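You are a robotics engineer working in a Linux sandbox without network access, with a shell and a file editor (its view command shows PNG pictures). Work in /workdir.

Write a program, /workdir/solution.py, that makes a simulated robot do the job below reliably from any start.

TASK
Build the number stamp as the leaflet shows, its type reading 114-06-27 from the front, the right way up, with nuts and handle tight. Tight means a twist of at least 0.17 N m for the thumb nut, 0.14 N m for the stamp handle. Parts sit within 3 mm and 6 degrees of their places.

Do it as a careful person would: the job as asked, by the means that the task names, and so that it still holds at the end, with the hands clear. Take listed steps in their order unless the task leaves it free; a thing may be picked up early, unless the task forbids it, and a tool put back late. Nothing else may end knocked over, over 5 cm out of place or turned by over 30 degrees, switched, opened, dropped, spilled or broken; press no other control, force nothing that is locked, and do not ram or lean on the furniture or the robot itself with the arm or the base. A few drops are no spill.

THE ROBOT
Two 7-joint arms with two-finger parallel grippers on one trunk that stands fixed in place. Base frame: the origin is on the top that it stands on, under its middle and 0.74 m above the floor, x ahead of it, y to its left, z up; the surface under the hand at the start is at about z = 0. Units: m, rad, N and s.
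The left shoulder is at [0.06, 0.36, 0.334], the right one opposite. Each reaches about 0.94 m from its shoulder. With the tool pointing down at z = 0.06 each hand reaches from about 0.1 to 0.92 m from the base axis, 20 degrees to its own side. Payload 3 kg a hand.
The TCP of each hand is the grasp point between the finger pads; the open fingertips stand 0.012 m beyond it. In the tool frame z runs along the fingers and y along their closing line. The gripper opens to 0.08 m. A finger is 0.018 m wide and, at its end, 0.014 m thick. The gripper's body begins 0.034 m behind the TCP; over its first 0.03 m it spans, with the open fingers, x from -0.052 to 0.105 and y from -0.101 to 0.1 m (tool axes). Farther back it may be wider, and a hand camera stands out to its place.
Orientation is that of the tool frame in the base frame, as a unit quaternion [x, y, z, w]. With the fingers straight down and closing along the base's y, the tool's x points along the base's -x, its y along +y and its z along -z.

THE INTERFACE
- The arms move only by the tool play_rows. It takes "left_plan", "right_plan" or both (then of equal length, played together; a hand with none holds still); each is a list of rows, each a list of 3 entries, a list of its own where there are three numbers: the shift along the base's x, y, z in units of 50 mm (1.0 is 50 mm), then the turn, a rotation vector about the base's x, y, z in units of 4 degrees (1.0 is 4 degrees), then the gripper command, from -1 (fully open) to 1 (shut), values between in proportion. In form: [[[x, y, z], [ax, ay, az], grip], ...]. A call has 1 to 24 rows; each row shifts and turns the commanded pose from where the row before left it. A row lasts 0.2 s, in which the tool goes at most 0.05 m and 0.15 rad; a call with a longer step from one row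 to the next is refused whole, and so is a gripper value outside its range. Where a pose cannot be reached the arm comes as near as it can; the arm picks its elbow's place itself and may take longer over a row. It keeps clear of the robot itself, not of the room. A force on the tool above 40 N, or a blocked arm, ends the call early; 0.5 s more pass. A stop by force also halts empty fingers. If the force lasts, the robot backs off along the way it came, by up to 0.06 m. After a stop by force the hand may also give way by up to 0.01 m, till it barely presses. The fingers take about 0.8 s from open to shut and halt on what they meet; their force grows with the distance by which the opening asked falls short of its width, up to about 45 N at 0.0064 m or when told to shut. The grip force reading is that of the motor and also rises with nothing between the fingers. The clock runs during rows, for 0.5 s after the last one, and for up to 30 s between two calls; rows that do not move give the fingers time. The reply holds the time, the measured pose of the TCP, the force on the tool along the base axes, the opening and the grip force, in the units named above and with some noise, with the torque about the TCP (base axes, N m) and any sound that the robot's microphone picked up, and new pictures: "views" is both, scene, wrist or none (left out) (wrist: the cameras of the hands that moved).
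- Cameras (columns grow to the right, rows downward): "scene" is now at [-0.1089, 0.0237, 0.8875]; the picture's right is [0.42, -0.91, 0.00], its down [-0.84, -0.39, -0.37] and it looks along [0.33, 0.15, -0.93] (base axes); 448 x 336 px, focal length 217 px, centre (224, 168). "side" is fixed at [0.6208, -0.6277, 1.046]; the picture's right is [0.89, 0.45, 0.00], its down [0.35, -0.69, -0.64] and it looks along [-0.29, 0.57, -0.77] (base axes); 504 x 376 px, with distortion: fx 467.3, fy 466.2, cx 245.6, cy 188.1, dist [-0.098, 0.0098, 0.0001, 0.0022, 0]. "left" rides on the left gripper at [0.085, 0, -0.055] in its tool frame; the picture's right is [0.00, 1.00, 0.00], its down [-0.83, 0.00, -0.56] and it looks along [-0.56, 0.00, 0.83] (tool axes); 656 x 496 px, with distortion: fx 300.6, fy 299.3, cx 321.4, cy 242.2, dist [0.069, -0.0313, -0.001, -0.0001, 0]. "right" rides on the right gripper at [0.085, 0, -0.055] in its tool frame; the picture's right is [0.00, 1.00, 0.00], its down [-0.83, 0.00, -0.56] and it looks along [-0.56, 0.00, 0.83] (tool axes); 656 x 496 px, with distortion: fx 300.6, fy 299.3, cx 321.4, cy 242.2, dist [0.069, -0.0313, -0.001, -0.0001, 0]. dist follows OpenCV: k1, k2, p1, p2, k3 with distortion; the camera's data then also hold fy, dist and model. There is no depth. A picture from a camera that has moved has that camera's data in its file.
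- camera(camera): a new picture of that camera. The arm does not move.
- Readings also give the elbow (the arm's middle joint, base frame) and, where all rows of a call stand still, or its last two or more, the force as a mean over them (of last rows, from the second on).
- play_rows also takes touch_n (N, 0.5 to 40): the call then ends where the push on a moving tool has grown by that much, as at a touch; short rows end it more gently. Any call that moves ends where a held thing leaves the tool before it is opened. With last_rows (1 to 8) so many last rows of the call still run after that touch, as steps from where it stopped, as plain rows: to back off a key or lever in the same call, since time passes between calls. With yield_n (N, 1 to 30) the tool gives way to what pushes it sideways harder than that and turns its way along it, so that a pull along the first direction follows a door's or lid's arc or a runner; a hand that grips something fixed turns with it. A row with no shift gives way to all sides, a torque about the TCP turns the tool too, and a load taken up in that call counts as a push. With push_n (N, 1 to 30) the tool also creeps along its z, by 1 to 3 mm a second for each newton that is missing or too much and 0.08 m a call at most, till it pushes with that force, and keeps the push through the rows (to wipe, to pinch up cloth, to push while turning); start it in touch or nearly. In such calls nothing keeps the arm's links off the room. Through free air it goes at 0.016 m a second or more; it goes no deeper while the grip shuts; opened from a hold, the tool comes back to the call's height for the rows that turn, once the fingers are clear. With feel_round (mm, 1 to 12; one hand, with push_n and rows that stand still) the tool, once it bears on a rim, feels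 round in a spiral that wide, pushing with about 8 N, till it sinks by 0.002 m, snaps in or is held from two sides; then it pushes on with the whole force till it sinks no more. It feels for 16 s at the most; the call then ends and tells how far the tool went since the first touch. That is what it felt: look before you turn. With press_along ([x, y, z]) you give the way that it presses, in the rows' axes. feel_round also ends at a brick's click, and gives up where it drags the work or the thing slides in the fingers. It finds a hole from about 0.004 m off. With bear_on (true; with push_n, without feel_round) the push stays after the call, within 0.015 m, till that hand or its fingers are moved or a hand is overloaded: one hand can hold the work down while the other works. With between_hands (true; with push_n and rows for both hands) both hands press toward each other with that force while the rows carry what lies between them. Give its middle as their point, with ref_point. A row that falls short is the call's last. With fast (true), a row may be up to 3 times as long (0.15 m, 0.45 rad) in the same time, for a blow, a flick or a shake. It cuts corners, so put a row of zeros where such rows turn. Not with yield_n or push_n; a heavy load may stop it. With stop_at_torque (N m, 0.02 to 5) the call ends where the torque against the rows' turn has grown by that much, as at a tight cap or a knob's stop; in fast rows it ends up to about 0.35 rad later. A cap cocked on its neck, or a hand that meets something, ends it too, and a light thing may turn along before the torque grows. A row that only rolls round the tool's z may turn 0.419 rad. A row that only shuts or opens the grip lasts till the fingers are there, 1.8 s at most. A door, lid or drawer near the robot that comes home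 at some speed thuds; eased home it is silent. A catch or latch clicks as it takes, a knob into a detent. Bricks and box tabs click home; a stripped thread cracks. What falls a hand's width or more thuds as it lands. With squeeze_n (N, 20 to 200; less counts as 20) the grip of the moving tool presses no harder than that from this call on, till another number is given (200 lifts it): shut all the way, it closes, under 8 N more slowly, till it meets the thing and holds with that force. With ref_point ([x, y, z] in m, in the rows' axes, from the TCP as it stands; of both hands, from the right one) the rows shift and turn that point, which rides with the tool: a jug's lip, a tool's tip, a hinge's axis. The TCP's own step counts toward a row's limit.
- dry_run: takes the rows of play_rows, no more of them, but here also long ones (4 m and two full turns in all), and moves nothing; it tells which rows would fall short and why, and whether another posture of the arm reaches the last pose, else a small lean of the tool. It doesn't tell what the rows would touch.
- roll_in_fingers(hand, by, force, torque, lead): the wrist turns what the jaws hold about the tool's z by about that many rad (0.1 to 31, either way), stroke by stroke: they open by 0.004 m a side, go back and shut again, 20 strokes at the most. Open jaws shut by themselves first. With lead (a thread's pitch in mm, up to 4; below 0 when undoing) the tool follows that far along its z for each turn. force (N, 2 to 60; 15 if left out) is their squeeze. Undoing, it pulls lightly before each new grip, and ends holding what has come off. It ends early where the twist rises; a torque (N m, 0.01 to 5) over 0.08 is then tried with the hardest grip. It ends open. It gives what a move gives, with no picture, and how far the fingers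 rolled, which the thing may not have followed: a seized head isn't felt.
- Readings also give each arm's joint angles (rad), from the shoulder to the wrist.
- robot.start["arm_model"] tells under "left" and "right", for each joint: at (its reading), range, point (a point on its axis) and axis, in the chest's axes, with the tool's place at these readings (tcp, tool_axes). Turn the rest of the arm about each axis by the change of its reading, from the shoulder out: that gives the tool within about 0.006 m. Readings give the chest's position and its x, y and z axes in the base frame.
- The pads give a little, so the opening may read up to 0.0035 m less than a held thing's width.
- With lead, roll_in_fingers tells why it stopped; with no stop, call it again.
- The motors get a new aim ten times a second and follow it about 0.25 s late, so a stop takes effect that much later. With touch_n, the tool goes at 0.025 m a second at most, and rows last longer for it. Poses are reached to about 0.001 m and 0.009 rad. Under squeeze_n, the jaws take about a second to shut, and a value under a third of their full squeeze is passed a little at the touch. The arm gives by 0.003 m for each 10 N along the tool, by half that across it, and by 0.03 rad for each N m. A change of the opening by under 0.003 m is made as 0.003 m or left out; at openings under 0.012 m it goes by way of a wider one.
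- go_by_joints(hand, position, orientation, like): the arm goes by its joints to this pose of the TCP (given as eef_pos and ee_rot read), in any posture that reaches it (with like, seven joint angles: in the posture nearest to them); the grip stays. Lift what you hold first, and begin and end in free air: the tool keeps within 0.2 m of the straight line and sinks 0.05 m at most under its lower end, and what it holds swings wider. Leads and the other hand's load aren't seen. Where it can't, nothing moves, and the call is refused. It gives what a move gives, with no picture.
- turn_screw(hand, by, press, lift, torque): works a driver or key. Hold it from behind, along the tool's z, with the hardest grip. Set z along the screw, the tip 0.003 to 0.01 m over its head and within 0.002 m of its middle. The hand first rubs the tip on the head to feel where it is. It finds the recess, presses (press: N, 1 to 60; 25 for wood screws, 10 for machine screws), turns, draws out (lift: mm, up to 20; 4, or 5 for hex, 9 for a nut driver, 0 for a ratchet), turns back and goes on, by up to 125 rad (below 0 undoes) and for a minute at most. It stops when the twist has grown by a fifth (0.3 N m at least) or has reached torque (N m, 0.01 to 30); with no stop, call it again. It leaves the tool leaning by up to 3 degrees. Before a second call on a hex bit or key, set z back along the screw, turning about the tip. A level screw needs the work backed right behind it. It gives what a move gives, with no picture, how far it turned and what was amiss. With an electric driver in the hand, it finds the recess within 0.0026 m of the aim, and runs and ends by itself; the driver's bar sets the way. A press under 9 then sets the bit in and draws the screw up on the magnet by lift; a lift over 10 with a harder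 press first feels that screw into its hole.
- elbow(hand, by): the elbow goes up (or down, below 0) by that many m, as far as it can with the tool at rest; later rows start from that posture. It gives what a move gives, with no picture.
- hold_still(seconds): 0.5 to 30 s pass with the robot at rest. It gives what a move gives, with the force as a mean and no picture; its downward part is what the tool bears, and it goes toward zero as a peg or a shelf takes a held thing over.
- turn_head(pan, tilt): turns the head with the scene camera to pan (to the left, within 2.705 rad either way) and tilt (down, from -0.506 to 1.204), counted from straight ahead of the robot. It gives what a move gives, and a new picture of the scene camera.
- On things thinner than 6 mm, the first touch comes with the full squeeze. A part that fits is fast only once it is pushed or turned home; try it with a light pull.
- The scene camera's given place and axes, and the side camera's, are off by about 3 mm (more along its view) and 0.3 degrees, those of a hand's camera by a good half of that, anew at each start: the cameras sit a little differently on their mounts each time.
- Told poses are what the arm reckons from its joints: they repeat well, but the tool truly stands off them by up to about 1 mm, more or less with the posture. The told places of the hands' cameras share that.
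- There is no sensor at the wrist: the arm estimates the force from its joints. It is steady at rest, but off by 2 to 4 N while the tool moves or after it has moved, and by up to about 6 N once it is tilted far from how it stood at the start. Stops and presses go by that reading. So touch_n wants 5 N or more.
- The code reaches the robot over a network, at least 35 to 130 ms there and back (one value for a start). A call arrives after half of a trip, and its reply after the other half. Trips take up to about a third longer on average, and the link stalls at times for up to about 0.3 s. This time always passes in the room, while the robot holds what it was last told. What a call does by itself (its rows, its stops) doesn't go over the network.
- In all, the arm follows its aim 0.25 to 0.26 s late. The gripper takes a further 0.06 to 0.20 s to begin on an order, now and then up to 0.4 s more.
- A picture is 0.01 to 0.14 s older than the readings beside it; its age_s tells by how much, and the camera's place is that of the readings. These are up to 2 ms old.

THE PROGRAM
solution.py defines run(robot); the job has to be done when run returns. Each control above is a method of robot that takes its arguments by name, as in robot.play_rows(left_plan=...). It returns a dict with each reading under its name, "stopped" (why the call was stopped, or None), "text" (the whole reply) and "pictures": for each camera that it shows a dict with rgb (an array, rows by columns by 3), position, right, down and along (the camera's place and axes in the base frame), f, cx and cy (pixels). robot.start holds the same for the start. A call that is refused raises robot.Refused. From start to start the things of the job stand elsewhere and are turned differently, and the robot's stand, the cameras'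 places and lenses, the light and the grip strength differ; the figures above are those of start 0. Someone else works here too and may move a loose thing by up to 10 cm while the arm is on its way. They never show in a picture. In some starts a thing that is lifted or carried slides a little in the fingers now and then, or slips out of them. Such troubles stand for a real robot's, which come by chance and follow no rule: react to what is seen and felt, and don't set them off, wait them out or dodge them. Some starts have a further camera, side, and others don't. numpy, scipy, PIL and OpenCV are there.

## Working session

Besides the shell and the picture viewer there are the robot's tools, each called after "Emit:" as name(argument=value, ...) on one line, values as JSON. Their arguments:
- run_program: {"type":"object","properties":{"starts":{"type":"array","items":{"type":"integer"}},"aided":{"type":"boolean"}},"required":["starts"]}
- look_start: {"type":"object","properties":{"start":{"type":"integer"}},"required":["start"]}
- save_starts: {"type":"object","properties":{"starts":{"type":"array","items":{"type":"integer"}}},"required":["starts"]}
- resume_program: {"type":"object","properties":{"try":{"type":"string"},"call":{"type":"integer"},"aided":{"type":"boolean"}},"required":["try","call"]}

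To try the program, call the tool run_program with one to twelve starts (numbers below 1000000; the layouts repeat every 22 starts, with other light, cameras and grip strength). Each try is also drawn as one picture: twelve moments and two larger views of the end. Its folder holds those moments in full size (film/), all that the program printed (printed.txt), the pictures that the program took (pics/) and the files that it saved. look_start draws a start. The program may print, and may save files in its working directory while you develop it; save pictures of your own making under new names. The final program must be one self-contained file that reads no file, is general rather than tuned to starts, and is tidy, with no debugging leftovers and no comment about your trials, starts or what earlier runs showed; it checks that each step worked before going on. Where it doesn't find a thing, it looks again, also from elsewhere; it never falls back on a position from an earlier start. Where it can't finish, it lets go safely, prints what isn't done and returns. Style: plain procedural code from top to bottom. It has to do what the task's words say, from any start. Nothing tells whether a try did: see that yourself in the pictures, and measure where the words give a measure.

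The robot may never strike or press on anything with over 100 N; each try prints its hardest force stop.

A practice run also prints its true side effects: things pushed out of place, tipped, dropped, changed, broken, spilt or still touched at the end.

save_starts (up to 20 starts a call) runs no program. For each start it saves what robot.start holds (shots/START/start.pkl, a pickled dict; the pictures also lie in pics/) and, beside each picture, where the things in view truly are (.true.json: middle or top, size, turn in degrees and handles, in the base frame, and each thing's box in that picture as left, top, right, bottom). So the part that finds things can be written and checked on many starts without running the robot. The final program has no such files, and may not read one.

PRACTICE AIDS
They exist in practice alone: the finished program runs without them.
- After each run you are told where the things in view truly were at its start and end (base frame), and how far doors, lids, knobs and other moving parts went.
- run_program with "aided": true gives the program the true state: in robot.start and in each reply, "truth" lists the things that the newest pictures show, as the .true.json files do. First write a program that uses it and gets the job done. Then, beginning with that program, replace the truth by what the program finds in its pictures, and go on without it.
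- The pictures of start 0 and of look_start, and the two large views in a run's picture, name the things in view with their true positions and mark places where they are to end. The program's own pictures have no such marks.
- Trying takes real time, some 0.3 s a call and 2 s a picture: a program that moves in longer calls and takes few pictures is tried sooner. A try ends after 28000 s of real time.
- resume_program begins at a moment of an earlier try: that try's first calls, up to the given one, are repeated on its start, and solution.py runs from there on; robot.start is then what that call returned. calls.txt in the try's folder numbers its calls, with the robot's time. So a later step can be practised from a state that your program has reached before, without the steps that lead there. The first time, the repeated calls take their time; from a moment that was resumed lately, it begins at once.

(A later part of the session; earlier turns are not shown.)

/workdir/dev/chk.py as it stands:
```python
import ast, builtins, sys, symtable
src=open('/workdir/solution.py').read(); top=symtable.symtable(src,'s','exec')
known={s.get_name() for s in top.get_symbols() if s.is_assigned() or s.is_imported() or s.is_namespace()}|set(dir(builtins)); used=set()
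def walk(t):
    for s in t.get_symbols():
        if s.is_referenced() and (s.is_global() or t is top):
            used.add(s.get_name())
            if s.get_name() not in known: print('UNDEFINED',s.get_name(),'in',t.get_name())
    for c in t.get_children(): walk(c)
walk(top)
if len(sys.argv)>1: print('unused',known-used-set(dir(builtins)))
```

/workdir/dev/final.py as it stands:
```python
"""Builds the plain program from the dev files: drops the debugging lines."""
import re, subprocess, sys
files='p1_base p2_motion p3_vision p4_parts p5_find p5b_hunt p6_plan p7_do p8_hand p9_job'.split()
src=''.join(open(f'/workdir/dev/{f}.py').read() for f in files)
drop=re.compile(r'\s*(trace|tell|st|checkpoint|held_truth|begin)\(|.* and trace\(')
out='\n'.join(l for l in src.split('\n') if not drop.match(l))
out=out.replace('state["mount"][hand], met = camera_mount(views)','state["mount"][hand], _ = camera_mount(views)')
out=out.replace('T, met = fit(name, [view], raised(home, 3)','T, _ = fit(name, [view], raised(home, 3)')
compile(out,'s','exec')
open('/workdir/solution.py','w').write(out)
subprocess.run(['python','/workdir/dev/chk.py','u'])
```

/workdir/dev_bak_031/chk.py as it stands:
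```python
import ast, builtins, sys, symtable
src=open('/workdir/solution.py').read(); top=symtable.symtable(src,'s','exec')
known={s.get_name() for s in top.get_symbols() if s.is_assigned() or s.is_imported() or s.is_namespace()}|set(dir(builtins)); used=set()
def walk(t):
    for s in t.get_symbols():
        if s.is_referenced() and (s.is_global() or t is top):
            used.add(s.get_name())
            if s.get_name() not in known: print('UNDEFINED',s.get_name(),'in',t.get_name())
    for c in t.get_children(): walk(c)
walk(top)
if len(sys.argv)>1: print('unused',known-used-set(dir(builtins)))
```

```bash
cd /workdir/dev; python final.py; md5sum ../solution.py solution_clean_v1.py; cd ..; cat > /tmp/seq.py <<'E'
import sys
ab={'play_rows':'p','go_by_joints':'J','camera':'C','dry_run':'d','roll_in_fingers':'R'}
L=[l.split() for l in open(sys.argv[1])]
t0=0;out=[];line=''
for l in L:
    t=float(l[1]); k=ab.get(l[3],l[3])
    if not line: line=f'{l[0]}@{t:.0f}: '
    line+= k+(f'{t-t0:.1f} ' if k in 'pJR' else ' ') if k!='d' else 'd'
    t0=t
    if k=='C' and len(line)>150 or len(line)>230: print(line); line=''
print(line)
E
python /tmp/seq.py runs/053_start166/calls.txt; echo; grep -h STOP runs/05[12]_*/trace.txt runs/054_*/trace.txt | sed -e 's/^\[[0-9 ]*\] //; s/[0-9.]\+/N/g' | cut -c1-140 | sort | uniq -c
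```

```text
unused {'run', '_'}
82187f5a71d26d6c9d215094e33ec8ab  ../solution.py
82187f5a71d26d6c9d215094e33ec8ab  solution_clean_v1.py
1@1: p1.2 p0.8 p0.9 p1.8 J1.6 J2.0 J2.7 J2.8 p1.6 C p1.5 C p1.4 C C J1.6 C J1.9 C J2.0 C J2.2 J2.1 p1.7 C p1.4 C p1.4 C C J2.3 C J2.5 C J11.1 J3.1 C J4.0 C 
40@64: J6.6 C p1.3 J2.9 J1.8 J1.4 dp1.4 C dp2.4 C p1.3 p1.0 p1.2 p1.3 C p1.7 J4.1 C dp2.4 C dp0.8 p1.4 p2.0 p0.9 p1.2 C p2.1 J1.4 J2.0 J1.7 J3.0 J3.2 C 
77@111: dp1.8 C p1.2 p1.1 p1.2 p1.3 C p1.5 J3.0 J1.0 C dp1.7 C dp0.8 p2.3 p2.4 p1.4 p1.2 C p1.4 J1.9 J3.6 C dp1.8 C p1.3 p1.0 p1.4 p1.3 C p1.5 J1.7 J2.1 C 
115@154: dp2.1 C dp0.9 p2.3 p1.7 p1.2 p1.3 C p2.6 J1.3 J1.9 C dp1.8 C p1.4 p1.0 p1.3 p1.2 C p1.7 J2.4 J1.5 C dp2.1 C dp0.8 p2.3 p2.3 p1.2 p1.4 C p3.0 J2.2 J2.7 J3.1 J2.2 C 
157@207: dp1.9 C p1.4 p1.0 p1.5 p1.2 C p1.4 J2.4 C dp1.8 C dp0.8 p2.5 p1.8 p1.7 p1.2 C p2.5 J2.4 C dp1.9 C p1.3 p1.0 p1.4 p1.3 C p1.5 J2.9 C dp2.0 C dp0.8 p2.4 p1.9 p1.2 p1.4 C 
202@257: p1.4 J2.1 J3.2 J3.3 J2.0 C dp1.9 C p1.5 p1.0 p1.3 p1.2 C p1.5 J3.3 C dp2.0 C dp0.8 p2.4 p2.4 p1.3 p1.3 C p1.6 J2.3 J1.8 J2.2 J3.3 C dp1.9 C p1.4 p1.0 p1.8 p1.3 C 
243@312: p1.5 J3.2 C dp1.9 C dp0.8 p2.5 p1.8 p1.2 p1.3 C p1.6 J2.9 C dp1.9 C p1.3 p1.0 p1.3 p1.2 C p1.5 J3.3 C dp1.8 C dp0.8 p2.4 p2.0 p1.3 p1.0 C p2.2 J3.5 C 
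283@358: dp1.8 C p1.3 p1.0 p1.4 p1.3 C p1.4 J3.3 C dp1.9 C dp1.1 p2.2 p2.1 p1.2 p1.0 C p1.0 J1.3 J2.9 J2.4 J1.4 C p2.0 J3.5 C dp2.1 C p1.3 p1.1 p1.4 p1.2 C 
321@404: p1.6 J2.1 J2.4 C dp1.0 C dp0.9 p1.8 p1.9 p1.2 p1.1 C p3.1 J1.3 J1.9 C dp2.1 C p1.3 p1.0 p1.4 p1.3 C p1.7 J2.1 C dp1.5 C dp0.8 p2.0 dp3.0 dp3.0 p1.2 dp3.1 p0.8 p1.3 dp3.2 p1.2 dp3.0 p0.9 p1.4 dp3.7 p2.0 dp3.1 p0.8 p1.2 dp3.9 
381@480: p2.0 dp3.0 p0.9 p1.2 dp3.1 p1.3 dp3.1 p0.8 p1.5 dp3.8 p2.0 dp3.0 p0.9 p1.2 dp3.8 p2.4 dp3.0 p0.8 p1.4 dp3.8 p2.0 dp3.0 p0.9 p1.2 dp3.1 p1.6 dp3.1 p0.8 p1.5 dp3.8 p2.0 dp3.1 p0.8 p1.2 dp3.1 p1.2 dp3.1 p0.8 p1.4 dp3.8 p1.9 d
439@570: p3.0 p0.8 p1.2 R12.2 p1.0 p1.1 C p2.5 p0.8 J2.2 J3.3 J2.4 J2.4 C dp2.1 C p1.3 p1.0 p1.5 p1.2 C p1.7 J2.2 C dp1.4 C dp0.9 p2.0 dp3.1 dp3.0 p1.2 dp3.0 p0.9 p1.2 dp3.0 p1.2 dp3.0 p0.8 p1.3 dp3.0 p1.3 dp3.0 p0.8 p1.5 dp3.0 p1.2 
496@653: dp3.0 p0.8 p1.3 dp3.1 p1.2 dp3.1 p0.8 p1.3 dp3.1 p1.2 dp3.1 p0.8 p1.4 dp3.1 p1.2 dp3.0 p0.8 p1.3 dp3.0 p1.5 dp3.1 p0.8 p1.4 dp3.0 p1.2 dp3.0 p0.9 p1.4 dp3.0 p1.2 dp3.0 p0.8 p1.3 dp3.1 p1.2 dp3.1 p0.8 p1.2 dp3.0 p1.8 dp3.0 
554@736: p0.9 p1.4 R13.3 p1.0 p1.1 C p2.7 J6.3 C dp2.1 C p1.3 p1.0 p2.0 p1.2 C p1.6 J3.6 C dp1.5 C dp0.8 p1.9 dp2.9 dp3.0 p1.2 dp3.0 p0.8 p1.3 dp3.0 p1.4 dp3.2 p0.8 p1.4 dp3.1 p1.2 dp3.1 p0.9 p1.2 dp3.2 p1.2 dp3.1 p0.9 p1.2 dp3.0 p1.2 
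613@827: dp2.2 p0.9 p1.4 dp1.3 p1.4 dp1.2 p0.8 p1.5 dp1.3 p1.2 dp1.2 p0.8 p1.3 dp1.2 p1.3 dp1.3 p0.8 p1.4 dp1.2 p1.2 dp1.2 p1.1 p1.2 dp1.2 p1.3 dp1.3 p0.8 p1.3 dp1.2 p1.2 dp1.3 p0.8 p1.3 R12.4 p1.0 p1.2 C 
663@885: p0.9 J1.2 J3.3 

      2 STOP play_rows stopped in row N (left hand): the arm was blocked (arm near the robot's body); the commanded pose is now the measured one
    122 STOP play_rows stopped in row N (left hand): the force on the tool changed by as much as was asked; the commanded pose now lies on the row's
      3 STOP play_rows stopped in row N (left hand): the held thing left the tool; the commanded pose is now the measured one
    148 STOP play_rows stopped in row N (right hand): the force on the tool changed by as much as was asked; the commanded pose now lies on the row'
      1 STOP play_rows stopped in row N (right hand): the held thing left the tool; the commanded pose is now the measured one
     63 STOP roll_in_fingers the twist at the wrist rose to the torque asked for
```

```bash
cd /workdir; grep -h "STOP" runs/0[345]*/trace.txt | grep -v -e "changed by as much" -e "torque asked" -e "held thing" | cut -c1-200 | sed -e 's/^\[[0-9 ]*\] //; s/[0-9.]\+/N/g' | sort | uniq -c; grep -l "STOP.*40 N\|STOP.*above\|STOP.*force of" runs/0[45]*/trace.txt
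```

```text
      1 STOP go_by_joints stopped (left hand): the arm was blocked (arm near the robot's body); the commanded pose is now the measured one
     14 STOP play_rows stopped in row N (left hand): it sank and bears again, or is held from two sides; the commanded pose is now the measured one
      7 STOP play_rows stopped in row N (left hand): the arm was blocked (arm near the robot's body); the commanded pose is now the measured one
     31 STOP play_rows stopped in row N (left hand): the force on the tool passed its limit at N N (the readings are from after the stop); the commanded pose is now the measured one
      5 STOP play_rows stopped in row N (right hand): it sank and bears again, or is held from two sides; the commanded pose is now the measured one
     26 STOP play_rows stopped in row N (right hand): the force on the tool passed its limit at N N (the readings are from after the stop); the commanded pose is now the measured one
      1 STOP play_rows stopped in row N (right hand): the torque grew by the amount asked; the commanded pose is now the measured one
runs/044_start118/trace.txt
runs/045_start123/trace.txt
runs/049_start141/trace.txt
runs/049_start147/trace.txt
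runs/049_start150/trace.txt
runs/049_start151/trace.txt
```

```bash
cd /workdir; for f in $(grep -l "passed its limit" runs/04[4-9]*/trace.txt runs/05*/trace.txt); do echo "## $f"; grep -v "changed by as much" $f | grep -B2 -A1 "passed its limit" | sed -e 's/(the readings.*//; s/  */ /g' | cut -c1-170 | head -8; done; echo; for f in $(grep -l "was blocked" runs/05*/trace.txt); do echo "## $f"; grep -v "changed by as much" $f | grep -B2 -A2 "was blocked" | cut -c1-170; done; python /tmp/seq.py runs/053_start167/calls.txt
```

```text
## runs/044_start118/trace.txt
[232 420] err [-0.29 0.18 6.63] [-0.29 -0.18 0.03]
[233 421] probe 0 -1 0.01
[235 421] STOP play_rows stopped in row 3 (left hand): the force on the tool passed its limit at 40 N 
[235 423] down [243.9 27.1 46.5] F [-1. 0.8 1.8] M [0.01, -0.03, 0.08] open 31.9 grip 23.9 | left joints allow a turn about the tool's z of: [4.189, -3.84] / stops so far
[235 423] err [0.21 0.08 7.13] [-0.21 -0.1 0.02]
--
[271 463] err [ 0.51 -0.62 7.03] [ 0.04 -0.03 -0.08]
[272 464] probe 0 2 0.01
## runs/045_start123/trace.txt
[313 325] ===== cover None relay 0->0 right 6.55 [-0. -1. 0. 0. -1. 0. 0. 0. -0. 0. -1. 20.8] 22 22 [ 429.98 -313.89 0. ]
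[323 354] at grasp [ 0.48 -0.07 0.4 ] [-0.1 0.24 -0. ]
[324 354] STOP play_rows stopped in row 1 (right hand): the force on the tool passed its limit at 40 N 
[335 370] ===== cover None direct right 2.23 [ 1. -0. -0. -25. -0. -1. 0. 0. -0. 0. -1. 12.5] 46 46 [320.66 340.01 0. ]
## runs/049_start141/trace.txt
[374 499] ===== cover None direct left 1.59 [ 1. -0. -0. -25. -0. -1. 0. 0. -0. 0. -1. 12.5] 46 46 [ 140.88 -162.58 0. ]
[384 512] at grasp [ 0.2 -0.48 0.9 ] [ 0.08 0.08 -0.06]
[398 526] STOP play_rows stopped in row 7 (left hand): the force on the tool passed its limit at 40 N 
[398 528] down [245.3 74.7 63.9] F [0.2 0.7 2.3] M [-0.28, 0.05, -0.03] open 29.2 grip 22.0 | left joints allow a turn about the tool's z of: [3.84, -3.491] / stops so fa
[398 528] err [ 0.07 -0.58 0.22] [-0.31 0.06 -0.17]
## runs/049_start142/trace.txt
[764 1053] err [ 0.3 -0.52 0.25] [-0.07 0.18 -0.05]
[764 1053] contact [ 0.3 -0.4 33.7] lean 0.3 Fz 4.7 Mz -0.02 op 28.5 g 21.1 | []
[803 1107] STOP play_rows stopped in row 12 (left hand): the force on the tool passed its limit at 42 N 
[808 1118] STOP play_rows stopped in row 2 (left hand): the held thing left the tool; the commanded pose is now the measured one
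## runs/049_start147/trace.txt
[333 361] refused left [ 1. 0.32 0.06 2.2 -0.02 0.84 -1.39] [ 1.31 0.61 0. 1.79 -0.11 1.05 -1.81] [308. -84. 121.] [ 225. -208. 95.]
[341 368] at grasp [ 0.15 0.1 -0.76] [ 0.36 -0.2 0.49]
[342 368] STOP play_rows stopped in row 1 (left hand): the force on the tool passed its limit at 40 N 
[353 382] ===== cover None direct left 0.55 [ 1. -0. -0. 0. -0. -1. 0. 0. -0. 0. -1. 12.5] 46 46 [ 360.07 -101.14 0. ]
--
[787 985] colour handle 0.58
[787 985] screwed handle True 2.84 0.66 True
[791 989] STOP play_rows stopped in row 6 (right hand): the force on the tool passed its limit at 60 N 
## runs/049_start150/trace.txt
[82 98] err [ 0.28 -0.22 7.54] [-0.05 -0.22 0.21]
[83 99] probe 0 1 0
[86 101] STOP play_rows stopped in row 5 (left hand): the force on the tool passed its limit at 40 N 
[86 102] down [245. 97.7 37. ] F [ 0.9 1. -4.9] M [-0.2, 0.23, 0.08] open 32.0 grip 27.9 | left joints allow a turn about the tool's z of: [3.84, -3.491] / stops so far: 
[86 102] err [ 0.18 -0.42 1.94] [-0.13 0.18 0.05]
[87 102] STOP play_rows stopped in row 1 (left hand): the force on the tool passed its limit at 40 N 
[89 104] colour frame 0.35
## runs/049_start151/trace.txt
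[906 1130] err [ 0.14 2.36 10.49] [ 0.02 0.17 -0.04]
[913 1133] probe 0 0 0.01
[915 1134] STOP play_rows stopped in row 6 (right hand): the force on the tool passed its limit at 40 N 
[915 1136] down [244.6 1.2 69.9] F [0.7 1.2 1.5] M [0.0, 0.23, 0.01] open 29.3 grip 25.4 | right joints allow a turn about the tool's z of: [3.316, -4.014] / stops so far
[915 1136] err [-0.18 0.45 7.2 ] [ 0.17 -0.09 -0.11]
--
[939 1166] err [ 0.22 0.95 11.4 ] [-0.16 -0.09 -0.11]
[940 1167] probe -2 0 0.01

## runs/052_start157/trace.txt
[46 102] colour frame 0.38
[51 106] at grasp [-0.11  0.36 -0.35] [0.29 0.04 0.01]
[66 115] STOP play_rows stopped in row 3 (left hand): the arm was blocked (arm near the robot's body); the commanded pose is now the measured one
[68 120] ===== frame None direct left 2.02 [ 0.98 -0.   -0.17 25.   -0.   -1.    0.    0.   -0.17  0.   -0.98 20.88] 48 48 [  81.26 -191.01   -0.26]
[74 132] colour frame 0.29
## runs/052_start160/trace.txt
[304 358] refused left [-0.95  0.14  1.44  2.78 -0.9   0.29 -0.59] [-1.04  0.36  1.57  2.86 -1.03  0.46 -0.25] [375. 134. 114.] [300. 131.  97.]
[306 360] refused left [-1.11  0.22  1.69  2.89 -0.82  0.35 -0.39] [-1.14  0.58  1.7   2.95 -1.17  0.63  0.1 ] [300. 132.  98.] [244. 128. 106.]
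[314 364] STOP play_rows stopped in row 1 (left hand): the arm was blocked (arm near the robot's body); the commanded pose is now the measured one
[314 365] can't line up
[323 379] ===== type 4 7 direct right 0.76 [ 1. -0. -0.  0. -0. -1.  0.  0. -0.  0. -1. 31.] 36 30 [380.84 -38.99   0.  ]
1@1: p0.8 p1.3 p0.8 p0.7 J2.5 J2.2 J2.1 J2.7 p1.8 C p1.4 C p1.4 C C J1.7 C J1.9 C J1.9 C J2.1 J2.1 p2.3 C p1.3 C p1.3 C C J1.6 C J1.6 C J11.0 C J3.0 C 
39@54: J3.4 C p1.5 J2.6 C dp1.9 C p1.2 p1.0 p1.1 p1.1 C p1.6 J2.4 C dp2.0 C dp0.9 p1.0 p0.8 C dp0.8 C dp0.8 p1.0 p0.7 p0.7 p1.1 p0.7 p1.0 p1.3 p1.4 p1.1 p1.2 C 
79@88: p1.5 J1.2 J1.7 J1.4 J2.5 J1.0 C dp1.7 C p1.2 p1.0 p1.3 p1.2 C p1.6 J2.0 J1.4 C dp1.6 C dp1.5 p2.2 p2.2 p1.3 p1.0 C p1.1 J1.1 J1.4 C dp1.7 C p1.1 p1.0 p1.3 p1.2 C 
120@129: p1.4 J1.6 C dp1.8 C dp0.7 p2.5 p2.1 p1.1 p1.2 C p1.3 J1.1 C dp1.8 C p1.2 p0.9 p1.4 p1.1 C p1.3 J1.8 C dp1.8 C dp0.9 p2.2 p1.4 C dp0.8 C dp0.7 p2.2 p2.2 p1.2 p0.9 C 
165@168: p1.3 J1.2 C dp1.7 C p1.3 p1.0 p1.3 p1.1 C p1.6 J1.2 C dp1.8 C dp0.8 p2.0 p0.9 C dp0.8 C dp0.7 p2.4 p2.3 p1.1 p1.7 C p1.5 J1.5 C dp1.8 C p1.1 p1.0 p1.3 p1.2 C 
208@206: p1.4 J2.4 C dp1.7 C dp0.7 p2.2 p1.9 p1.2 p1.9 C p1.3 J1.5 C dp1.7 C p1.2 p1.0 p1.1 p1.2 C p1.6 J2.2 C dp2.5 C dp0.8 p2.4 p2.3 p1.2 p1.2 C p1.3 J1.9 C 
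248@245: dp1.7 C p1.2 p0.9 p1.3 p1.2 C p1.4 J2.6 C dp2.5 C dp0.7 p2.0 p0.9 C dp0.9 C dp0.8 p1.3 p0.8 p0.7 p1.5 p0.7 p0.8 p2.3 p2.4 p1.2 p1.1 C p1.3 J1.7 C 
286@280: dp1.7 C p1.1 p1.0 p1.3 p1.2 C p1.4 J2.4 C dp2.7 C dp0.7 p2.3 p1.9 p1.1 p1.2 C p1.5 J2.4 C dp1.7 C p1.4 p0.9 p1.2 p1.1 C p1.6 J2.5 C dp1.7 C dp0.8 p2.2 p2.4 p1.1 p1.2 C 
331@339: p13.8 J2.2 J3.6 J2.9 C dp1.9 C p1.3 p0.9 p1.1 p1.2 p1.3 p1.4 J1.3 p1.5 C J3.1 C J5.3 C J5.9 C J3.0 C J5.3 C J4.2 C p21.0 J1.3 C dp1.9 C p1.2 p0.9 p1.2 p1.1 p1.2 p1.3 J1.3 p1.6 C 
375@425: J3.1 C J5.3 C J5.7 C J3.1 C J5.3 C J4.0 C p21.8 J2.2 C dp2.0 C p1.2 p1.0 p1.5 p1.2 C p1.6 J3.2 J3.3 C dp2.0 p2.6 p1.2 p1.3 J4.2 J2.8 J2.5 J1.3 C 
412@508: p1.2 J1.8 J3.1 C dp2.0 C p1.2 p1.0 p1.3 p1.2 C p1.6 J2.5 J1.4 J1.3 J2.7 C dp1.7 C dp0.7 p1.8 p2.0 p1.3 p1.0 C p2.8 J2.6 C dp1.9 C p1.2 p1.0 p1.3 p1.2 C 
451@552: p1.6 J2.9 C dp1.4 C dp0.7 p2.2 dp1.6 dp3.2 p1.3 dp2.9 p0.9 p1.1 dp3.0 p1.1 dp3.1 p0.7 p1.3 dp3.9 p1.9 dp2.9 p0.7 p1.2 dp3.0 p1.1 dp3.0 p0.7 p1.4 dp3.8 p1.9 dp3.0 p0.8 p1.1 dp3.0 p1.1 dp2.9 p0.8 p1.1 dp2.9 p1.2 dp3.0 p0.7 p1.4 
511@629: dp3.0 p1.1 dp2.9 p0.8 p1.1 dp2.9 p1.6 dp3.0 p0.7 p1.2 dp3.0 p1.1 dp2.9 p0.8 p1.3 dp2.9 p1.2 dp3.0 p0.7 p1.1 dp3.0 p1.1 dp2.9 p0.8 p1.3 R12.3 p1.1 p1.0 C 
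550@721: p30.8 J2.5 J2.1 J2.1 J2.3 p1.5 C J2.1 J1.7 C J2.6 J2.4 C J5.8 C J2.2 C J2.5 C J2.0 J2.2 p2.3 C J2.3 C J1.9 C J2.6 C J7.5 J2.6 C J3.1 J1.5 C J3.2 C 
587@785: J3.2 C p8.7 J2.6 J4.2 J3.0 J2.5 C dp2.1 C p1.2 p0.9 p1.2 p1.1 C p1.6 J2.3 C dp2.1 p2.7 p1.9 p1.5 p2.8 J1.8 C dp1.9 C p1.2 p0.9 p1.2 p1.1 C p1.6 J1.6 C 
625@840: dp1.4 C dp0.7 p2.1 dp2.9 dp2.9 p1.2 dp2.9 p0.8 p1.1 dp2.9 p1.2 dp3.0 p0.7 p1.2 dp3.0 p1.1 dp2.9 p0.8 p1.1 dp2.9 p1.2 dp2.9 p0.8 p1.1 dp3.7 p1.8 dp2.9 p0.8 p1.1 dp2.9 p1.2 dp2.9 p0.7 p1.2 dp3.0 p1.1 dp3.1 p0.7 p1.3 dp3.0 p1.1 
685@917: dp2.9 p0.8 p1.1 dp3.0 p1.1 dp3.0 p0.7 p1.1 dp3.1 p1.1 dp2.9 p0.7 p1.2 dp3.0 p1.1 dp2.9 p0.8 p1.1 dp2.9 p1.2 dp3.0 p0.9 p1.1 R21.5 p1.2 p0.9 C 
721@984: p2.8 p0.8 J2.3 J2.9 J2.7 C dp1.9 C p1.2 p0.9 p1.4 p1.1 C p1.8 J3.1 C dp1.4 C dp0.7 p2.3 dp2.9 dp2.9 p1.2 dp3.0 p0.7 p1.2 dp3.7 p1.9 dp2.9 p0.8 p1.2 dp3.0 p1.1 dp3.0 p0.7 p1.3 dp3.9 p1.9 dp2.8 p0.8 p1.2 dp3.0 p1.1 dp2.1 p0.8 
780@1061: p1.3 dp1.1 p1.2 dp1.2 p0.7 p1.4 dp1.2 p1.1 dp1.2 p0.8 p1.1 dp1.3 p1.2 dp1.3 p0.7 p1.2 dp1.3 p1.1 dp1.1 p0.8 p1.5 dp1.1 p1.2 dp1.2 p0.7 p1.4 dp1.2 p1.1 dp1.1 p0.9 p1.1 R12.3 p0.9 p1.2 C 
827@1110: p0.8 J1.1 J2.4 J2.4 
```

Emit:
run_program(starts=[175,176,177,178,179,180,181,182,183,184,185])

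```text
start 175: the program ran to its end; ended at 1150 s after 859 calls; force stops 0; side effects: none; picture: runs/055_start175/film.png
truly, at the start (base frame, m): stamp frame middle [0.055, -0.168, 0.023], turned 144.0 degrees; number type middle [0.268, 0.325, 0.023], turned -114.0 degrees; number type middle [0.301, 0.26, 0.023], turned -114.0 degrees; number type middle [0.18, 0.263, 0.023], turned -114.0 degrees; dash type middle [0.338, 0.344, 0.023], turned -114.0 degrees; number type middle [0.235, 0.389, 0.023], turned -114.0 degrees; number type middle [0.231, 0.24, 0.023], turned -114.0 degrees; dash type middle [0.198, 0.305, 0.023], turned -114.0 degrees; number type middle [0.319, 0.302, 0.023], turned -114.0 degrees; number type middle [0.287, 0.367, 0.023], turned -114.0 degrees; stamp cover middle [0.257, -0.319, 0.02], turned -99.0 degrees; thumb nut middle [0.219, -0.132, 0.008], turned -164.0 degrees; thumb nut middle [0.279, -0.113, 0.008], turned 166.0 degrees; stamp handle middle [0.334, -0.182, 0.018], turned -4.0 degrees; stamp leaflet middle [0.482, -0.051, 0.133], turned -95.0 degrees; spare type middle [0.217, 0.347, 0.023], turned -114.0 degrees
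truly, at the end (base frame, m): stamp frame middle [0.188, 0.049, 0.04], turned -90.0 degrees; number type middle [0.194, 0.121, 0.033], turned -90.0 degrees; number type middle [0.194, 0.103, 0.033], turned -90.0 degrees; number type middle [0.194, 0.085, 0.033], turned -90.0 degrees; dash type middle [0.195, 0.013, 0.033], turned -90.0 degrees; number type middle [0.194, 0.049, 0.033], turned -90.0 degrees; number type middle [0.195, 0.031, 0.033], turned -90.0 degrees; dash type middle [0.194, 0.067, 0.033], turned -90.0 degrees; number type middle [0.195, -0.005, 0.033], turned -90.0 degrees; number type middle [0.195, -0.022, 0.033], turned -90.0 degrees; stamp cover middle [0.195, 0.049, 0.058], turned 90.0 degrees; thumb nut middle [0.195, -0.051, 0.064], turned 50.0 degrees; thumb nut middle [0.195, 0.149, 0.064], turned -40.0 degrees; stamp handle middle [0.195, 0.049, 0.078], turned -92.0 degrees
The stamp is built and reads 114-06-27.

start 176: the program ran to its end; ended at 1223 s after 1120 calls; force stops 1, the hardest at 40 N; side effects: none; picture: runs/055_start176/film.png
truly, at the start (base frame, m): stamp frame middle [0.155, -0.061, 0.023], turned -77.0 degrees; number type middle [0.244, 0.506, 0.023], turned -56.0 degrees; number type middle [0.316, 0.499, 0.023], turned -56.0 degrees; number type middle [0.25, 0.398, 0.023], turned -56.0 degrees; dash type middle [0.264, 0.575, 0.023], turned -56.0 degrees; number type middle [0.172, 0.512, 0.023], turned -56.0 degrees; number type middle [0.296, 0.43, 0.023], turned -56.0 degrees; dash type middle [0.224, 0.436, 0.023], turned -56.0 degrees; number type middle [0.29, 0.537, 0.023], turned -56.0 degrees; number type middle [0.218, 0.543, 0.023], turned -56.0 degrees; stamp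 cover middle [0.304, -0.016, 0.018], turned -87.0 degrees; thumb nut middle [0.372, 0.113, 0.008], turned -113.0 degrees; thumb nut middle [0.384, -0.084, 0.008], turned -84.0 degrees; stamp handle middle [0.46, -0.092, 0.018], turned 121.0 degrees; stamp leaflet middle [0.531, 0.227, 0.133], turned -97.0 degrees; spare type middle [0.342, 0.461, 0.023], turned -56.0 degrees
truly, at the end (base frame, m): stamp frame middle [0.238, 0.2, 0.04], turned -90.0 degrees; number type middle [0.244, 0.272, 0.033], turned -90.0 degrees; number type middle [0.245, 0.254, 0.033], turned -90.0 degrees; number type middle [0.245, 0.236, 0.033], turned -89.0 degrees; dash type middle [0.246, 0.164, 0.033], turned -90.0 degrees; number type middle [0.245, 0.2, 0.033], turned -89.0 degrees; number type middle [0.245, 0.182, 0.033], turned -89.0 degrees; dash type middle [0.245, 0.218, 0.033], turned 90.0 degrees; number type middle [0.246, 0.146, 0.033], turned -90.0 degrees; number type middle [0.246, 0.128, 0.033], turned -90.0 degrees; stamp cover middle [0.245, 0.2, 0.058], turned -90.0 degrees; thumb nut middle [0.246, 0.1, 0.064], turned 59.0 degrees; thumb nut middle [0.244, 0.3, 0.064], turned -45.0 degrees; stamp handle middle [0.245, 0.2, 0.078], turned 113.0 degrees
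The stamp is built and reads 114-06-27.

start 177: the program ran to its end; ended at 3992 s after 2078 calls; force stops 1, the hardest at 40 N; side effects: none; picture: runs/055_start177/film.png
truly, at the start (base frame, m): stamp frame middle [0.099, -0.117, 0.023], turned -94.0 degrees; number type middle [0.259, 0.531, 0.023], turned -57.0 degrees; number type middle [0.331, 0.523, 0.023], turned -57.0 degrees; number type middle [0.262, 0.423, 0.023], turned -57.0 degrees; dash type middle [0.28, 0.6, 0.023], turned -57.0 degrees; number type middle [0.187, 0.539, 0.023], turned -57.0 degrees; number type middle [0.309, 0.454, 0.023], turned -57.0 degrees; dash type middle [0.237, 0.462, 0.023], turned -57.0 degrees; number type middle [0.306, 0.562, 0.023], turned -57.0 degrees; number type middle [0.233, 0.569, 0.023], turned -57.0 degrees; stamp cover middle [0.272, 0.03, 0.008], turned 26.0 degrees; thumb nut middle [0.366, 0.006, 0.008], turned -91.0 degrees; thumb nut middle [0.427, -0.099, 0.008], turned -114.0 degrees; stamp handle middle [0.26, -0.213, 0.018], turned -8.0 degrees; stamp leaflet middle [0.512, 0.151, 0.133], turned -92.0 degrees; spare type middle [0.356, 0.485, 0.023], turned -57.0 degrees
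truly, at the end (base frame, m): stamp frame middle [0.238, 0.2, 0.04], turned -90.0 degrees; number type middle [0.245, 0.272, 0.033], turned -90.0 degrees; number type middle [0.245, 0.255, 0.033], turned -90.0 degrees; number type middle [0.245, 0.236, 0.033], turned -90.0 degrees; dash type middle [0.245, 0.164, 0.033], turned -90.0 degrees; number type middle [0.245, 0.2, 0.033], turned -90.0 degrees; number type middle [0.245, 0.183, 0.033], turned -90.0 degrees; dash type middle [0.245, 0.219, 0.033], turned -90.0 degrees; number type middle [0.245, 0.146, 0.033], turned -90.0 degrees; number type middle [0.245, 0.129, 0.033], turned -90.0 degrees; stamp cover middle [0.245, 0.201, 0.059], turned 90.0 degrees; thumb nut middle [0.366, 0.006, 0.008], turned -90.0 degrees; thumb nut middle [0.399, -0.142, 0.012], turned -150.0 degrees; stamp handle middle [0.26, -0.213, 0.018], turned -8.0 degrees
Not done: the nuts are not both tight, and the handle is not fitted.

start 178: the program ran to its end; ended at 1211 s after 845 calls; force stops 0; side effects: none; picture: runs/055_start178/film.png
truly, at the start (base frame, m): stamp frame middle [0.142, -0.084, 0.023], turned -106.0 degrees; number type middle [0.268, 0.413, 0.023], turned -89.0 degrees; number type middle [0.324, 0.368, 0.023], turned -89.0 degrees; number type middle [0.213, 0.32, 0.023], turned -89.0 degrees; dash type middle [0.323, 0.46, 0.023], turned -89.0 degrees; number type middle [0.211, 0.458, 0.023], turned -89.0 degrees; number type middle [0.269, 0.321, 0.023], turned -89.0 degrees; dash type middle [0.213, 0.366, 0.023], turned -89.0 degrees; number type middle [0.324, 0.414, 0.023], turned -89.0 degrees; number type middle [0.267, 0.459, 0.023], turned -89.0 degrees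; stamp cover middle [0.294, -0.071, 0.02], turned -102.0 degrees; thumb nut middle [0.399, -0.074, 0.008], turned -82.0 degrees; thumb nut middle [0.489, -0.128, 0.008], turned -87.0 degrees; stamp handle middle [0.248, -0.327, 0.018], turned 42.0 degrees; stamp leaflet middle [0.559, 0.206, 0.133], turned -100.0 degrees; spare type middle [0.325, 0.322, 0.023], turned -89.0 degrees
truly, at the end (base frame, m): stamp frame middle [0.238, 0.1, 0.04], turned -90.0 degrees; number type middle [0.244, 0.172, 0.033], turned -90.0 degrees; number type middle [0.244, 0.154, 0.033], turned -90.0 degrees; number type middle [0.245, 0.136, 0.033], turned -90.0 degrees; dash type middle [0.245, 0.064, 0.033], turned -90.0 degrees; number type middle [0.245, 0.1, 0.033], turned -90.0 degrees; number type middle [0.245, 0.082, 0.033], turned -90.0 degrees; dash type middle [0.245, 0.118, 0.033], turned -90.0 degrees; number type middle [0.245, 0.046, 0.033], turned -90.0 degrees; number type middle [0.246, 0.028, 0.033], turned -90.0 degrees; stamp cover middle [0.246, 0.099, 0.058], turned -90.0 degrees; thumb nut middle [0.245, 0.2, 0.064], turned 111.0 degrees; thumb nut middle [0.245, 0.0, 0.064], turned 92.0 degrees; stamp handle middle [0.246, 0.099, 0.078], turned -6.0 degrees
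The stamp is built and reads 114-06-27.

start 179: the program ran to its end; ended at 1143 s after 836 calls; force stops 0; side effects: none; picture: runs/055_start179/film.png
truly, at the start (base frame, m): stamp frame middle [0.046, -0.24, 0.023], turned -3.0 degrees; number type middle [0.271, 0.293, 0.023], turned -103.0 degrees; number type middle [0.315, 0.236, 0.023], turned -103.0 degrees; number type middle [0.196, 0.216, 0.023], turned -103.0 degrees; dash type middle [0.336, 0.325, 0.023], turned -103.0 degrees; number type middle [0.227, 0.351, 0.023], turned -103.0 degrees; number type middle [0.25, 0.204, 0.023], turned -103.0 degrees; dash type middle [0.206, 0.261, 0.023], turned -103.0 degrees; number type middle [0.326, 0.28, 0.023], turned -103.0 degrees; number type middle [0.282, 0.338, 0.023], turned -103.0 degrees; stamp cover middle [0.259, -0.261, 0.017], turned 106.0 degrees; thumb nut middle [0.379, -0.067, 0.008], turned -56.0 degrees; thumb nut middle [0.491, -0.163, 0.008], turned 29.0 degrees; stamp handle middle [0.354, -0.451, 0.018], turned -135.0 degrees; stamp leaflet middle [0.56, 0.112, 0.133], turned -102.0 degrees; type rack middle [0.266, 0.271, 0.008], turned -103.0 degrees
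truly, at the end (base frame, m): stamp frame middle [0.238, -0.001, 0.04], turned -90.0 degrees; number type middle [0.245, 0.071, 0.033], turned -90.0 degrees; number type middle [0.245, 0.053, 0.033], turned -90.0 degrees; number type middle [0.245, 0.035, 0.033], turned -90.0 degrees; dash type middle [0.245, -0.037, 0.033], turned -90.0 degrees; number type middle [0.245, -0.001, 0.033], turned -90.0 degrees; number type middle [0.245, -0.019, 0.033], turned -90.0 degrees; dash type middle [0.245, 0.017, 0.033], turned -90.0 degrees; number type middle [0.245, -0.055, 0.033], turned -90.0 degrees; number type middle [0.245, -0.073, 0.033], turned -89.0 degrees; stamp cover middle [0.245, -0.001, 0.058], turned 90.0 degrees; thumb nut middle [0.244, 0.099, 0.064], turned 112.0 degrees; thumb nut middle [0.245, -0.101, 0.064], turned 136.0 degrees; stamp handle middle [0.245, -0.001, 0.078], turned -121.0 degrees
The stamp is built and reads 114-06-27.

start 180: the program ran to its end; ended at 1008 s after 789 calls; force stops 0; side effects: none; picture: runs/055_start180/film.png
truly, at the start (base frame, m): stamp frame middle [0.082, -0.208, 0.023], turned -35.0 degrees; number type middle [0.254, 0.225, 0.023], turned -64.0 degrees; number type middle [0.325, 0.208, 0.023], turned -64.0 degrees; number type middle [0.244, 0.118, 0.023], turned -64.0 degrees; dash type middle [0.285, 0.291, 0.023], turned -64.0 degrees; number type middle [0.184, 0.242, 0.023], turned -64.0 degrees; number type middle [0.294, 0.142, 0.023], turned -64.0 degrees; dash type middle [0.224, 0.159, 0.023], turned -64.0 degrees; number type middle [0.305, 0.249, 0.023], turned -64.0 degrees; number type middle [0.234, 0.266, 0.023], turned -64.0 degrees; stamp cover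 middle [0.362, -0.14, 0.008], turned -99.0 degrees; thumb nut middle [0.397, -0.309, 0.008], turned -58.0 degrees; thumb nut middle [0.394, -0.429, 0.008], turned 145.0 degrees; stamp handle middle [0.26, -0.522, 0.018], turned 29.0 degrees; stamp leaflet middle [0.555, 0.017, 0.133], turned -78.0 degrees; cover rest middle [0.29, -0.39, 0.006], turned -90.0 degrees
truly, at the end (base frame, m): stamp frame middle [0.238, -0.1, 0.04], turned -90.0 degrees; number type middle [0.244, -0.028, 0.033], turned -90.0 degrees; number type middle [0.244, -0.046, 0.033], turned -90.0 degrees; number type middle [0.245, -0.064, 0.033], turned -90.0 degrees; dash type middle [0.245, -0.136, 0.033], turned -89.0 degrees; number type middle [0.245, -0.1, 0.033], turned -89.0 degrees; number type middle [0.245, -0.118, 0.033], turned -89.0 degrees; dash type middle [0.245, -0.082, 0.033], turned -90.0 degrees; number type middle [0.246, -0.154, 0.033], turned -89.0 degrees; number type middle [0.245, -0.172, 0.033], turned -89.0 degrees; stamp cover middle [0.245, -0.101, 0.058], turned -90.0 degrees; thumb nut middle [0.244, 0.0, 0.064], turned 54.0 degrees; thumb nut middle [0.246, -0.2, 0.064], turned 55.0 degrees; stamp handle middle [0.245, -0.101, 0.078], turned -19.0 degrees
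The stamp is built and reads 114-06-27.

start 181: the program ran to its end; ended at 1297 s after 1203 calls; force stops 0; side effects: none; picture: runs/055_start181/film.png
truly, at the start (base frame, m): stamp frame middle [0.185, -0.592, 0.023], turned -96.0 degrees; number type middle [0.204, 0.084, 0.023], turned -97.0 degrees; number type middle [0.254, 0.031, 0.023], turned -97.0 degrees; number type middle [0.138, -0.001, 0.023], turned -97.0 degrees; dash type middle [0.266, 0.123, 0.023], turned -97.0 degrees; number type middle [0.154, 0.136, 0.023], turned -97.0 degrees; number type middle [0.193, -0.008, 0.023], turned -97.0 degrees; dash type middle [0.143, 0.045, 0.023], turned -97.0 degrees; number type middle [0.26, 0.077, 0.023], turned -97.0 degrees; number type middle [0.21, 0.129, 0.023], turned -97.0 degrees; stamp cover middle [0.298, -0.512, 0.02], turned -89.0 degrees; thumb nut middle [0.331, -0.296, 0.008], turned 95.0 degrees; thumb nut middle [0.384, -0.399, 0.008], turned -116.0 degrees; stamp handle middle [0.439, -0.517, 0.018], turned -73.0 degrees; stamp leaflet middle [0.519, -0.095, 0.133], turned -71.0 degrees; cover rest middle [0.298, -0.512, 0.006], turned -89.0 degrees
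truly, at the end (base frame, m): stamp frame middle [0.238, -0.201, 0.04], turned -90.0 degrees; number type middle [0.244, -0.129, 0.033], turned -90.0 degrees; number type middle [0.244, -0.147, 0.033], turned -90.0 degrees; number type middle [0.244, -0.165, 0.033], turned -90.0 degrees; dash type middle [0.245, -0.237, 0.033], turned -90.0 degrees; number type middle [0.244, -0.201, 0.033], turned -90.0 degrees; number type middle [0.244, -0.219, 0.033], turned -90.0 degrees; dash type middle [0.244, -0.183, 0.033], turned -90.0 degrees; number type middle [0.245, -0.255, 0.033], turned -90.0 degrees; number type middle [0.245, -0.273, 0.033], turned -90.0 degrees; stamp cover middle [0.244, -0.2, 0.058], turned -90.0 degrees; thumb nut middle [0.245, -0.301, 0.064], turned -55.0 degrees; thumb nut middle [0.244, -0.101, 0.064], turned 99.0 degrees; stamp handle middle [0.244, -0.2, 0.078], turned -162.0 degrees
The stamp is built and reads 114-06-27.

start 182: the program ran to its end; ended at 1350 s after 1187 calls; force stops 0; side effects: none; picture: runs/055_start182/film.png
truly, at the start (base frame, m): stamp frame middle [0.154, -0.107, 0.023], turned -61.0 degrees; number type middle [0.315, 0.518, 0.023], turned -72.0 degrees; number type middle [0.382, 0.491, 0.023], turned -72.0 degrees; number type middle [0.289, 0.413, 0.023], turned -72.0 degrees; dash type middle [0.354, 0.578, 0.023], turned -72.0 degrees; number type middle [0.248, 0.545, 0.023], turned -72.0 degrees; number type middle [0.343, 0.43, 0.023], turned -72.0 degrees; dash type middle [0.276, 0.457, 0.023], turned -72.0 degrees; number type middle [0.368, 0.535, 0.023], turned -72.0 degrees; number type middle [0.301, 0.561, 0.023], turned -72.0 degrees; stamp cover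 middle [0.397, 0.098, 0.008], turned 122.0 degrees; thumb nut middle [0.377, 0.067, 0.008], turned -98.0 degrees; thumb nut middle [0.362, -0.128, 0.008], turned 99.0 degrees; stamp handle middle [0.43, -0.211, 0.018], turned 140.0 degrees; stamp leaflet middle [0.596, 0.179, 0.133], turned -89.0 degrees; spare type middle [0.396, 0.447, 0.023], turned -72.0 degrees
truly, at the end (base frame, m): stamp frame middle [0.238, 0.2, 0.04], turned -90.0 degrees; number type middle [0.244, 0.272, 0.033], turned -90.0 degrees; number type middle [0.245, 0.254, 0.033], turned -89.0 degrees; number type middle [0.245, 0.236, 0.033], turned -89.0 degrees; dash type middle [0.246, 0.164, 0.033], turned 91.0 degrees; number type middle [0.245, 0.2, 0.033], turned -89.0 degrees; number type middle [0.246, 0.182, 0.033], turned -90.0 degrees; dash type middle [0.245, 0.218, 0.033], turned -89.0 degrees; number type middle [0.246, 0.146, 0.033], turned -89.0 degrees; number type middle [0.246, 0.128, 0.033], turned -90.0 degrees; stamp cover middle [0.245, 0.2, 0.058], turned -90.0 degrees; thumb nut middle [0.246, 0.1, 0.064], turned 63.0 degrees; thumb nut middle [0.245, 0.3, 0.064], turned -40.0 degrees; stamp handle middle [0.245, 0.2, 0.078], turned 173.0 degrees
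The stamp is built and reads 114-06-27.

start 183: the program ran to its end; ended at 880 s after 722 calls; force stops 0; side effects: none; picture: runs/055_start183/film.png
truly, at the start (base frame, m): stamp frame middle [0.448, -0.515, 0.023], turned 86.0 degrees; number type middle [0.184, 0.172, 0.023], turned -77.0 degrees; number type middle [0.249, 0.14, 0.023], turned -77.0 degrees; number type middle [0.15, 0.07, 0.023], turned -77.0 degrees; dash type middle [0.228, 0.23, 0.023], turned -77.0 degrees; number type middle [0.119, 0.204, 0.023], turned -77.0 degrees; number type middle [0.205, 0.083, 0.023], turned -77.0 degrees; dash type middle [0.14, 0.115, 0.023], turned -77.0 degrees; number type middle [0.239, 0.185, 0.023], turned -77.0 degrees; number type middle [0.174, 0.217, 0.023], turned -77.0 degrees; stamp cover middle [0.405, -0.154, 0.008], turned -117.0 degrees; thumb nut middle [0.343, -0.216, 0.008], turned -101.0 degrees; thumb nut middle [0.28, -0.251, 0.008], turned -87.0 degrees; stamp handle middle [0.376, -0.351, 0.018], turned -63.0 degrees; stamp leaflet middle [0.6, -0.124, 0.133], turned -88.0 degrees; cover rest middle [0.29, -0.39, 0.006], turned -90.0 degrees
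truly, at the end (base frame, m): stamp frame middle [0.238, -0.1, 0.04], turned -90.0 degrees; number type middle [0.244, -0.028, 0.033], turned -90.0 degrees; number type middle [0.244, -0.046, 0.033], turned -90.0 degrees; number type middle [0.244, -0.064, 0.033], turned -90.0 degrees; dash type middle [0.245, -0.135, 0.033], turned -90.0 degrees; number type middle [0.245, -0.099, 0.033], turned -89.0 degrees; number type middle [0.245, -0.117, 0.033], turned -89.0 degrees; dash type middle [0.245, -0.082, 0.033], turned -89.0 degrees; number type middle [0.245, -0.153, 0.033], turned -90.0 degrees; number type middle [0.245, -0.171, 0.033], turned -90.0 degrees; stamp cover middle [0.244, -0.1, 0.058], turned -90.0 degrees; thumb nut middle [0.244, 0.001, 0.064], turned -103.0 degrees; thumb nut middle [0.246, -0.199, 0.064], turned 173.0 degrees; stamp handle middle [0.244, -0.1, 0.078], turned -149.0 degrees
The stamp is built and reads 114-06-27.

start 184: the program ran to its end; ended at 906 s after 719 calls; force stops 0; side effects: none; picture: runs/055_start184/film.png
truly, at the start (base frame, m): stamp frame middle [0.113, -0.236, 0.023], turned 171.0 degrees; number type middle [0.338, 0.257, 0.023], turned -99.0 degrees; number type middle [0.386, 0.203, 0.023], turned -99.0 degrees; number type middle [0.269, 0.174, 0.023], turned -99.0 degrees; dash type middle [0.4, 0.294, 0.023], turned -99.0 degrees; number type middle [0.289, 0.311, 0.023], turned -99.0 degrees; number type middle [0.324, 0.166, 0.023], turned -99.0 degrees; dash type middle [0.275, 0.22, 0.023], turned -99.0 degrees; number type middle [0.393, 0.248, 0.023], turned -99.0 degrees; number type middle [0.345, 0.302, 0.023], turned -99.0 degrees; stamp cover middle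 [0.286, -0.305, 0.02], turned -88.0 degrees; thumb nut middle [0.403, -0.215, 0.008], turned -87.0 degrees; thumb nut middle [0.323, -0.135, 0.008], turned -114.0 degrees; stamp handle middle [0.355, -0.342, 0.018], turned 95.0 degrees; stamp leaflet middle [0.566, -0.018, 0.133], turned -98.0 degrees; spare type middle [0.379, 0.158, 0.023], turned -99.0 degrees
truly, at the end (base frame, m): stamp frame middle [0.238, 0.0, 0.04], turned -90.0 degrees; number type middle [0.246, 0.072, 0.033], turned -90.0 degrees; number type middle [0.245, 0.054, 0.033], turned -89.0 degrees; number type middle [0.246, 0.036, 0.033], turned -89.0 degrees; dash type middle [0.246, -0.036, 0.033], turned -90.0 degrees; number type middle [0.246, 0.001, 0.033], turned -90.0 degrees; number type middle [0.246, -0.017, 0.033], turned -90.0 degrees; dash type middle [0.246, 0.018, 0.033], turned -89.0 degrees; number type middle [0.246, -0.054, 0.033], turned -90.0 degrees; number type middle [0.246, -0.071, 0.033], turned -90.0 degrees; stamp cover middle [0.245, 0.0, 0.058], turned -90.0 degrees; thumb nut middle [0.245, 0.1, 0.064], turned 89.0 degrees; thumb nut middle [0.246, -0.1, 0.064], turned 15.0 degrees; stamp handle middle [0.245, 0.0, 0.078], turned -169.0 degrees
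The stamp is built and reads 114-06-27.

start 185: the program ran to its end; ended at 870 s after 680 calls; force stops 0; side effects: none; picture: runs/055_start185/film.png
truly, at the start (base frame, m): stamp frame middle [0.214, -0.198, 0.023], turned -85.0 degrees; number type middle [0.359, 0.384, 0.023], turned -93.0 degrees; number type middle [0.413, 0.335, 0.023], turned -93.0 degrees; number type middle [0.298, 0.296, 0.023], turned -93.0 degrees; dash type middle [0.418, 0.427, 0.023], turned -93.0 degrees; number type middle [0.306, 0.433, 0.023], turned -93.0 degrees; number type middle [0.354, 0.293, 0.023], turned -93.0 degrees; dash type middle [0.301, 0.341, 0.023], turned -93.0 degrees; number type middle [0.415, 0.381, 0.023], turned -93.0 degrees; number type middle [0.362, 0.43, 0.023], turned -93.0 degrees; stamp cover middle [0.14, -0.162, 0.008], turned -85.0 degrees; thumb nut middle [0.38, -0.021, 0.008], turned -94.0 degrees; thumb nut middle [0.374, -0.177, 0.008], turned -102.0 degrees; stamp handle middle [0.408, -0.314, 0.018], turned 101.0 degrees; stamp leaflet middle [0.578, 0.077, 0.133], turned -94.0 degrees; spare type middle [0.357, 0.338, 0.023], turned -93.0 degrees
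truly, at the end (base frame, m): stamp frame middle [0.238, 0.099, 0.04], turned -90.0 degrees; number type middle [0.244, 0.171, 0.033], turned -90.0 degrees; number type middle [0.244, 0.153, 0.033], turned -90.0 degrees; number type middle [0.245, 0.135, 0.033], turned -90.0 degrees; dash type middle [0.246, 0.063, 0.033], turned -89.0 degrees; number type middle [0.245, 0.099, 0.033], turned -90.0 degrees; number type middle [0.245, 0.081, 0.033], turned -90.0 degrees; dash type middle [0.245, 0.117, 0.033], turned -90.0 degrees; number type middle [0.246, 0.045, 0.033], turned -90.0 degrees; number type middle [0.246, 0.027, 0.033], turned -90.0 degrees; stamp cover middle [0.245, 0.1, 0.058], turned 90.0 degrees; thumb nut middle [0.245, 0.199, 0.064], turned -152.0 degrees; thumb nut middle [0.246, -0.001, 0.064], turned -9.0 degrees; stamp handle middle [0.245, 0.1, 0.078], turned 73.0 degrees
The stamp is built and reads 114-06-27.
```

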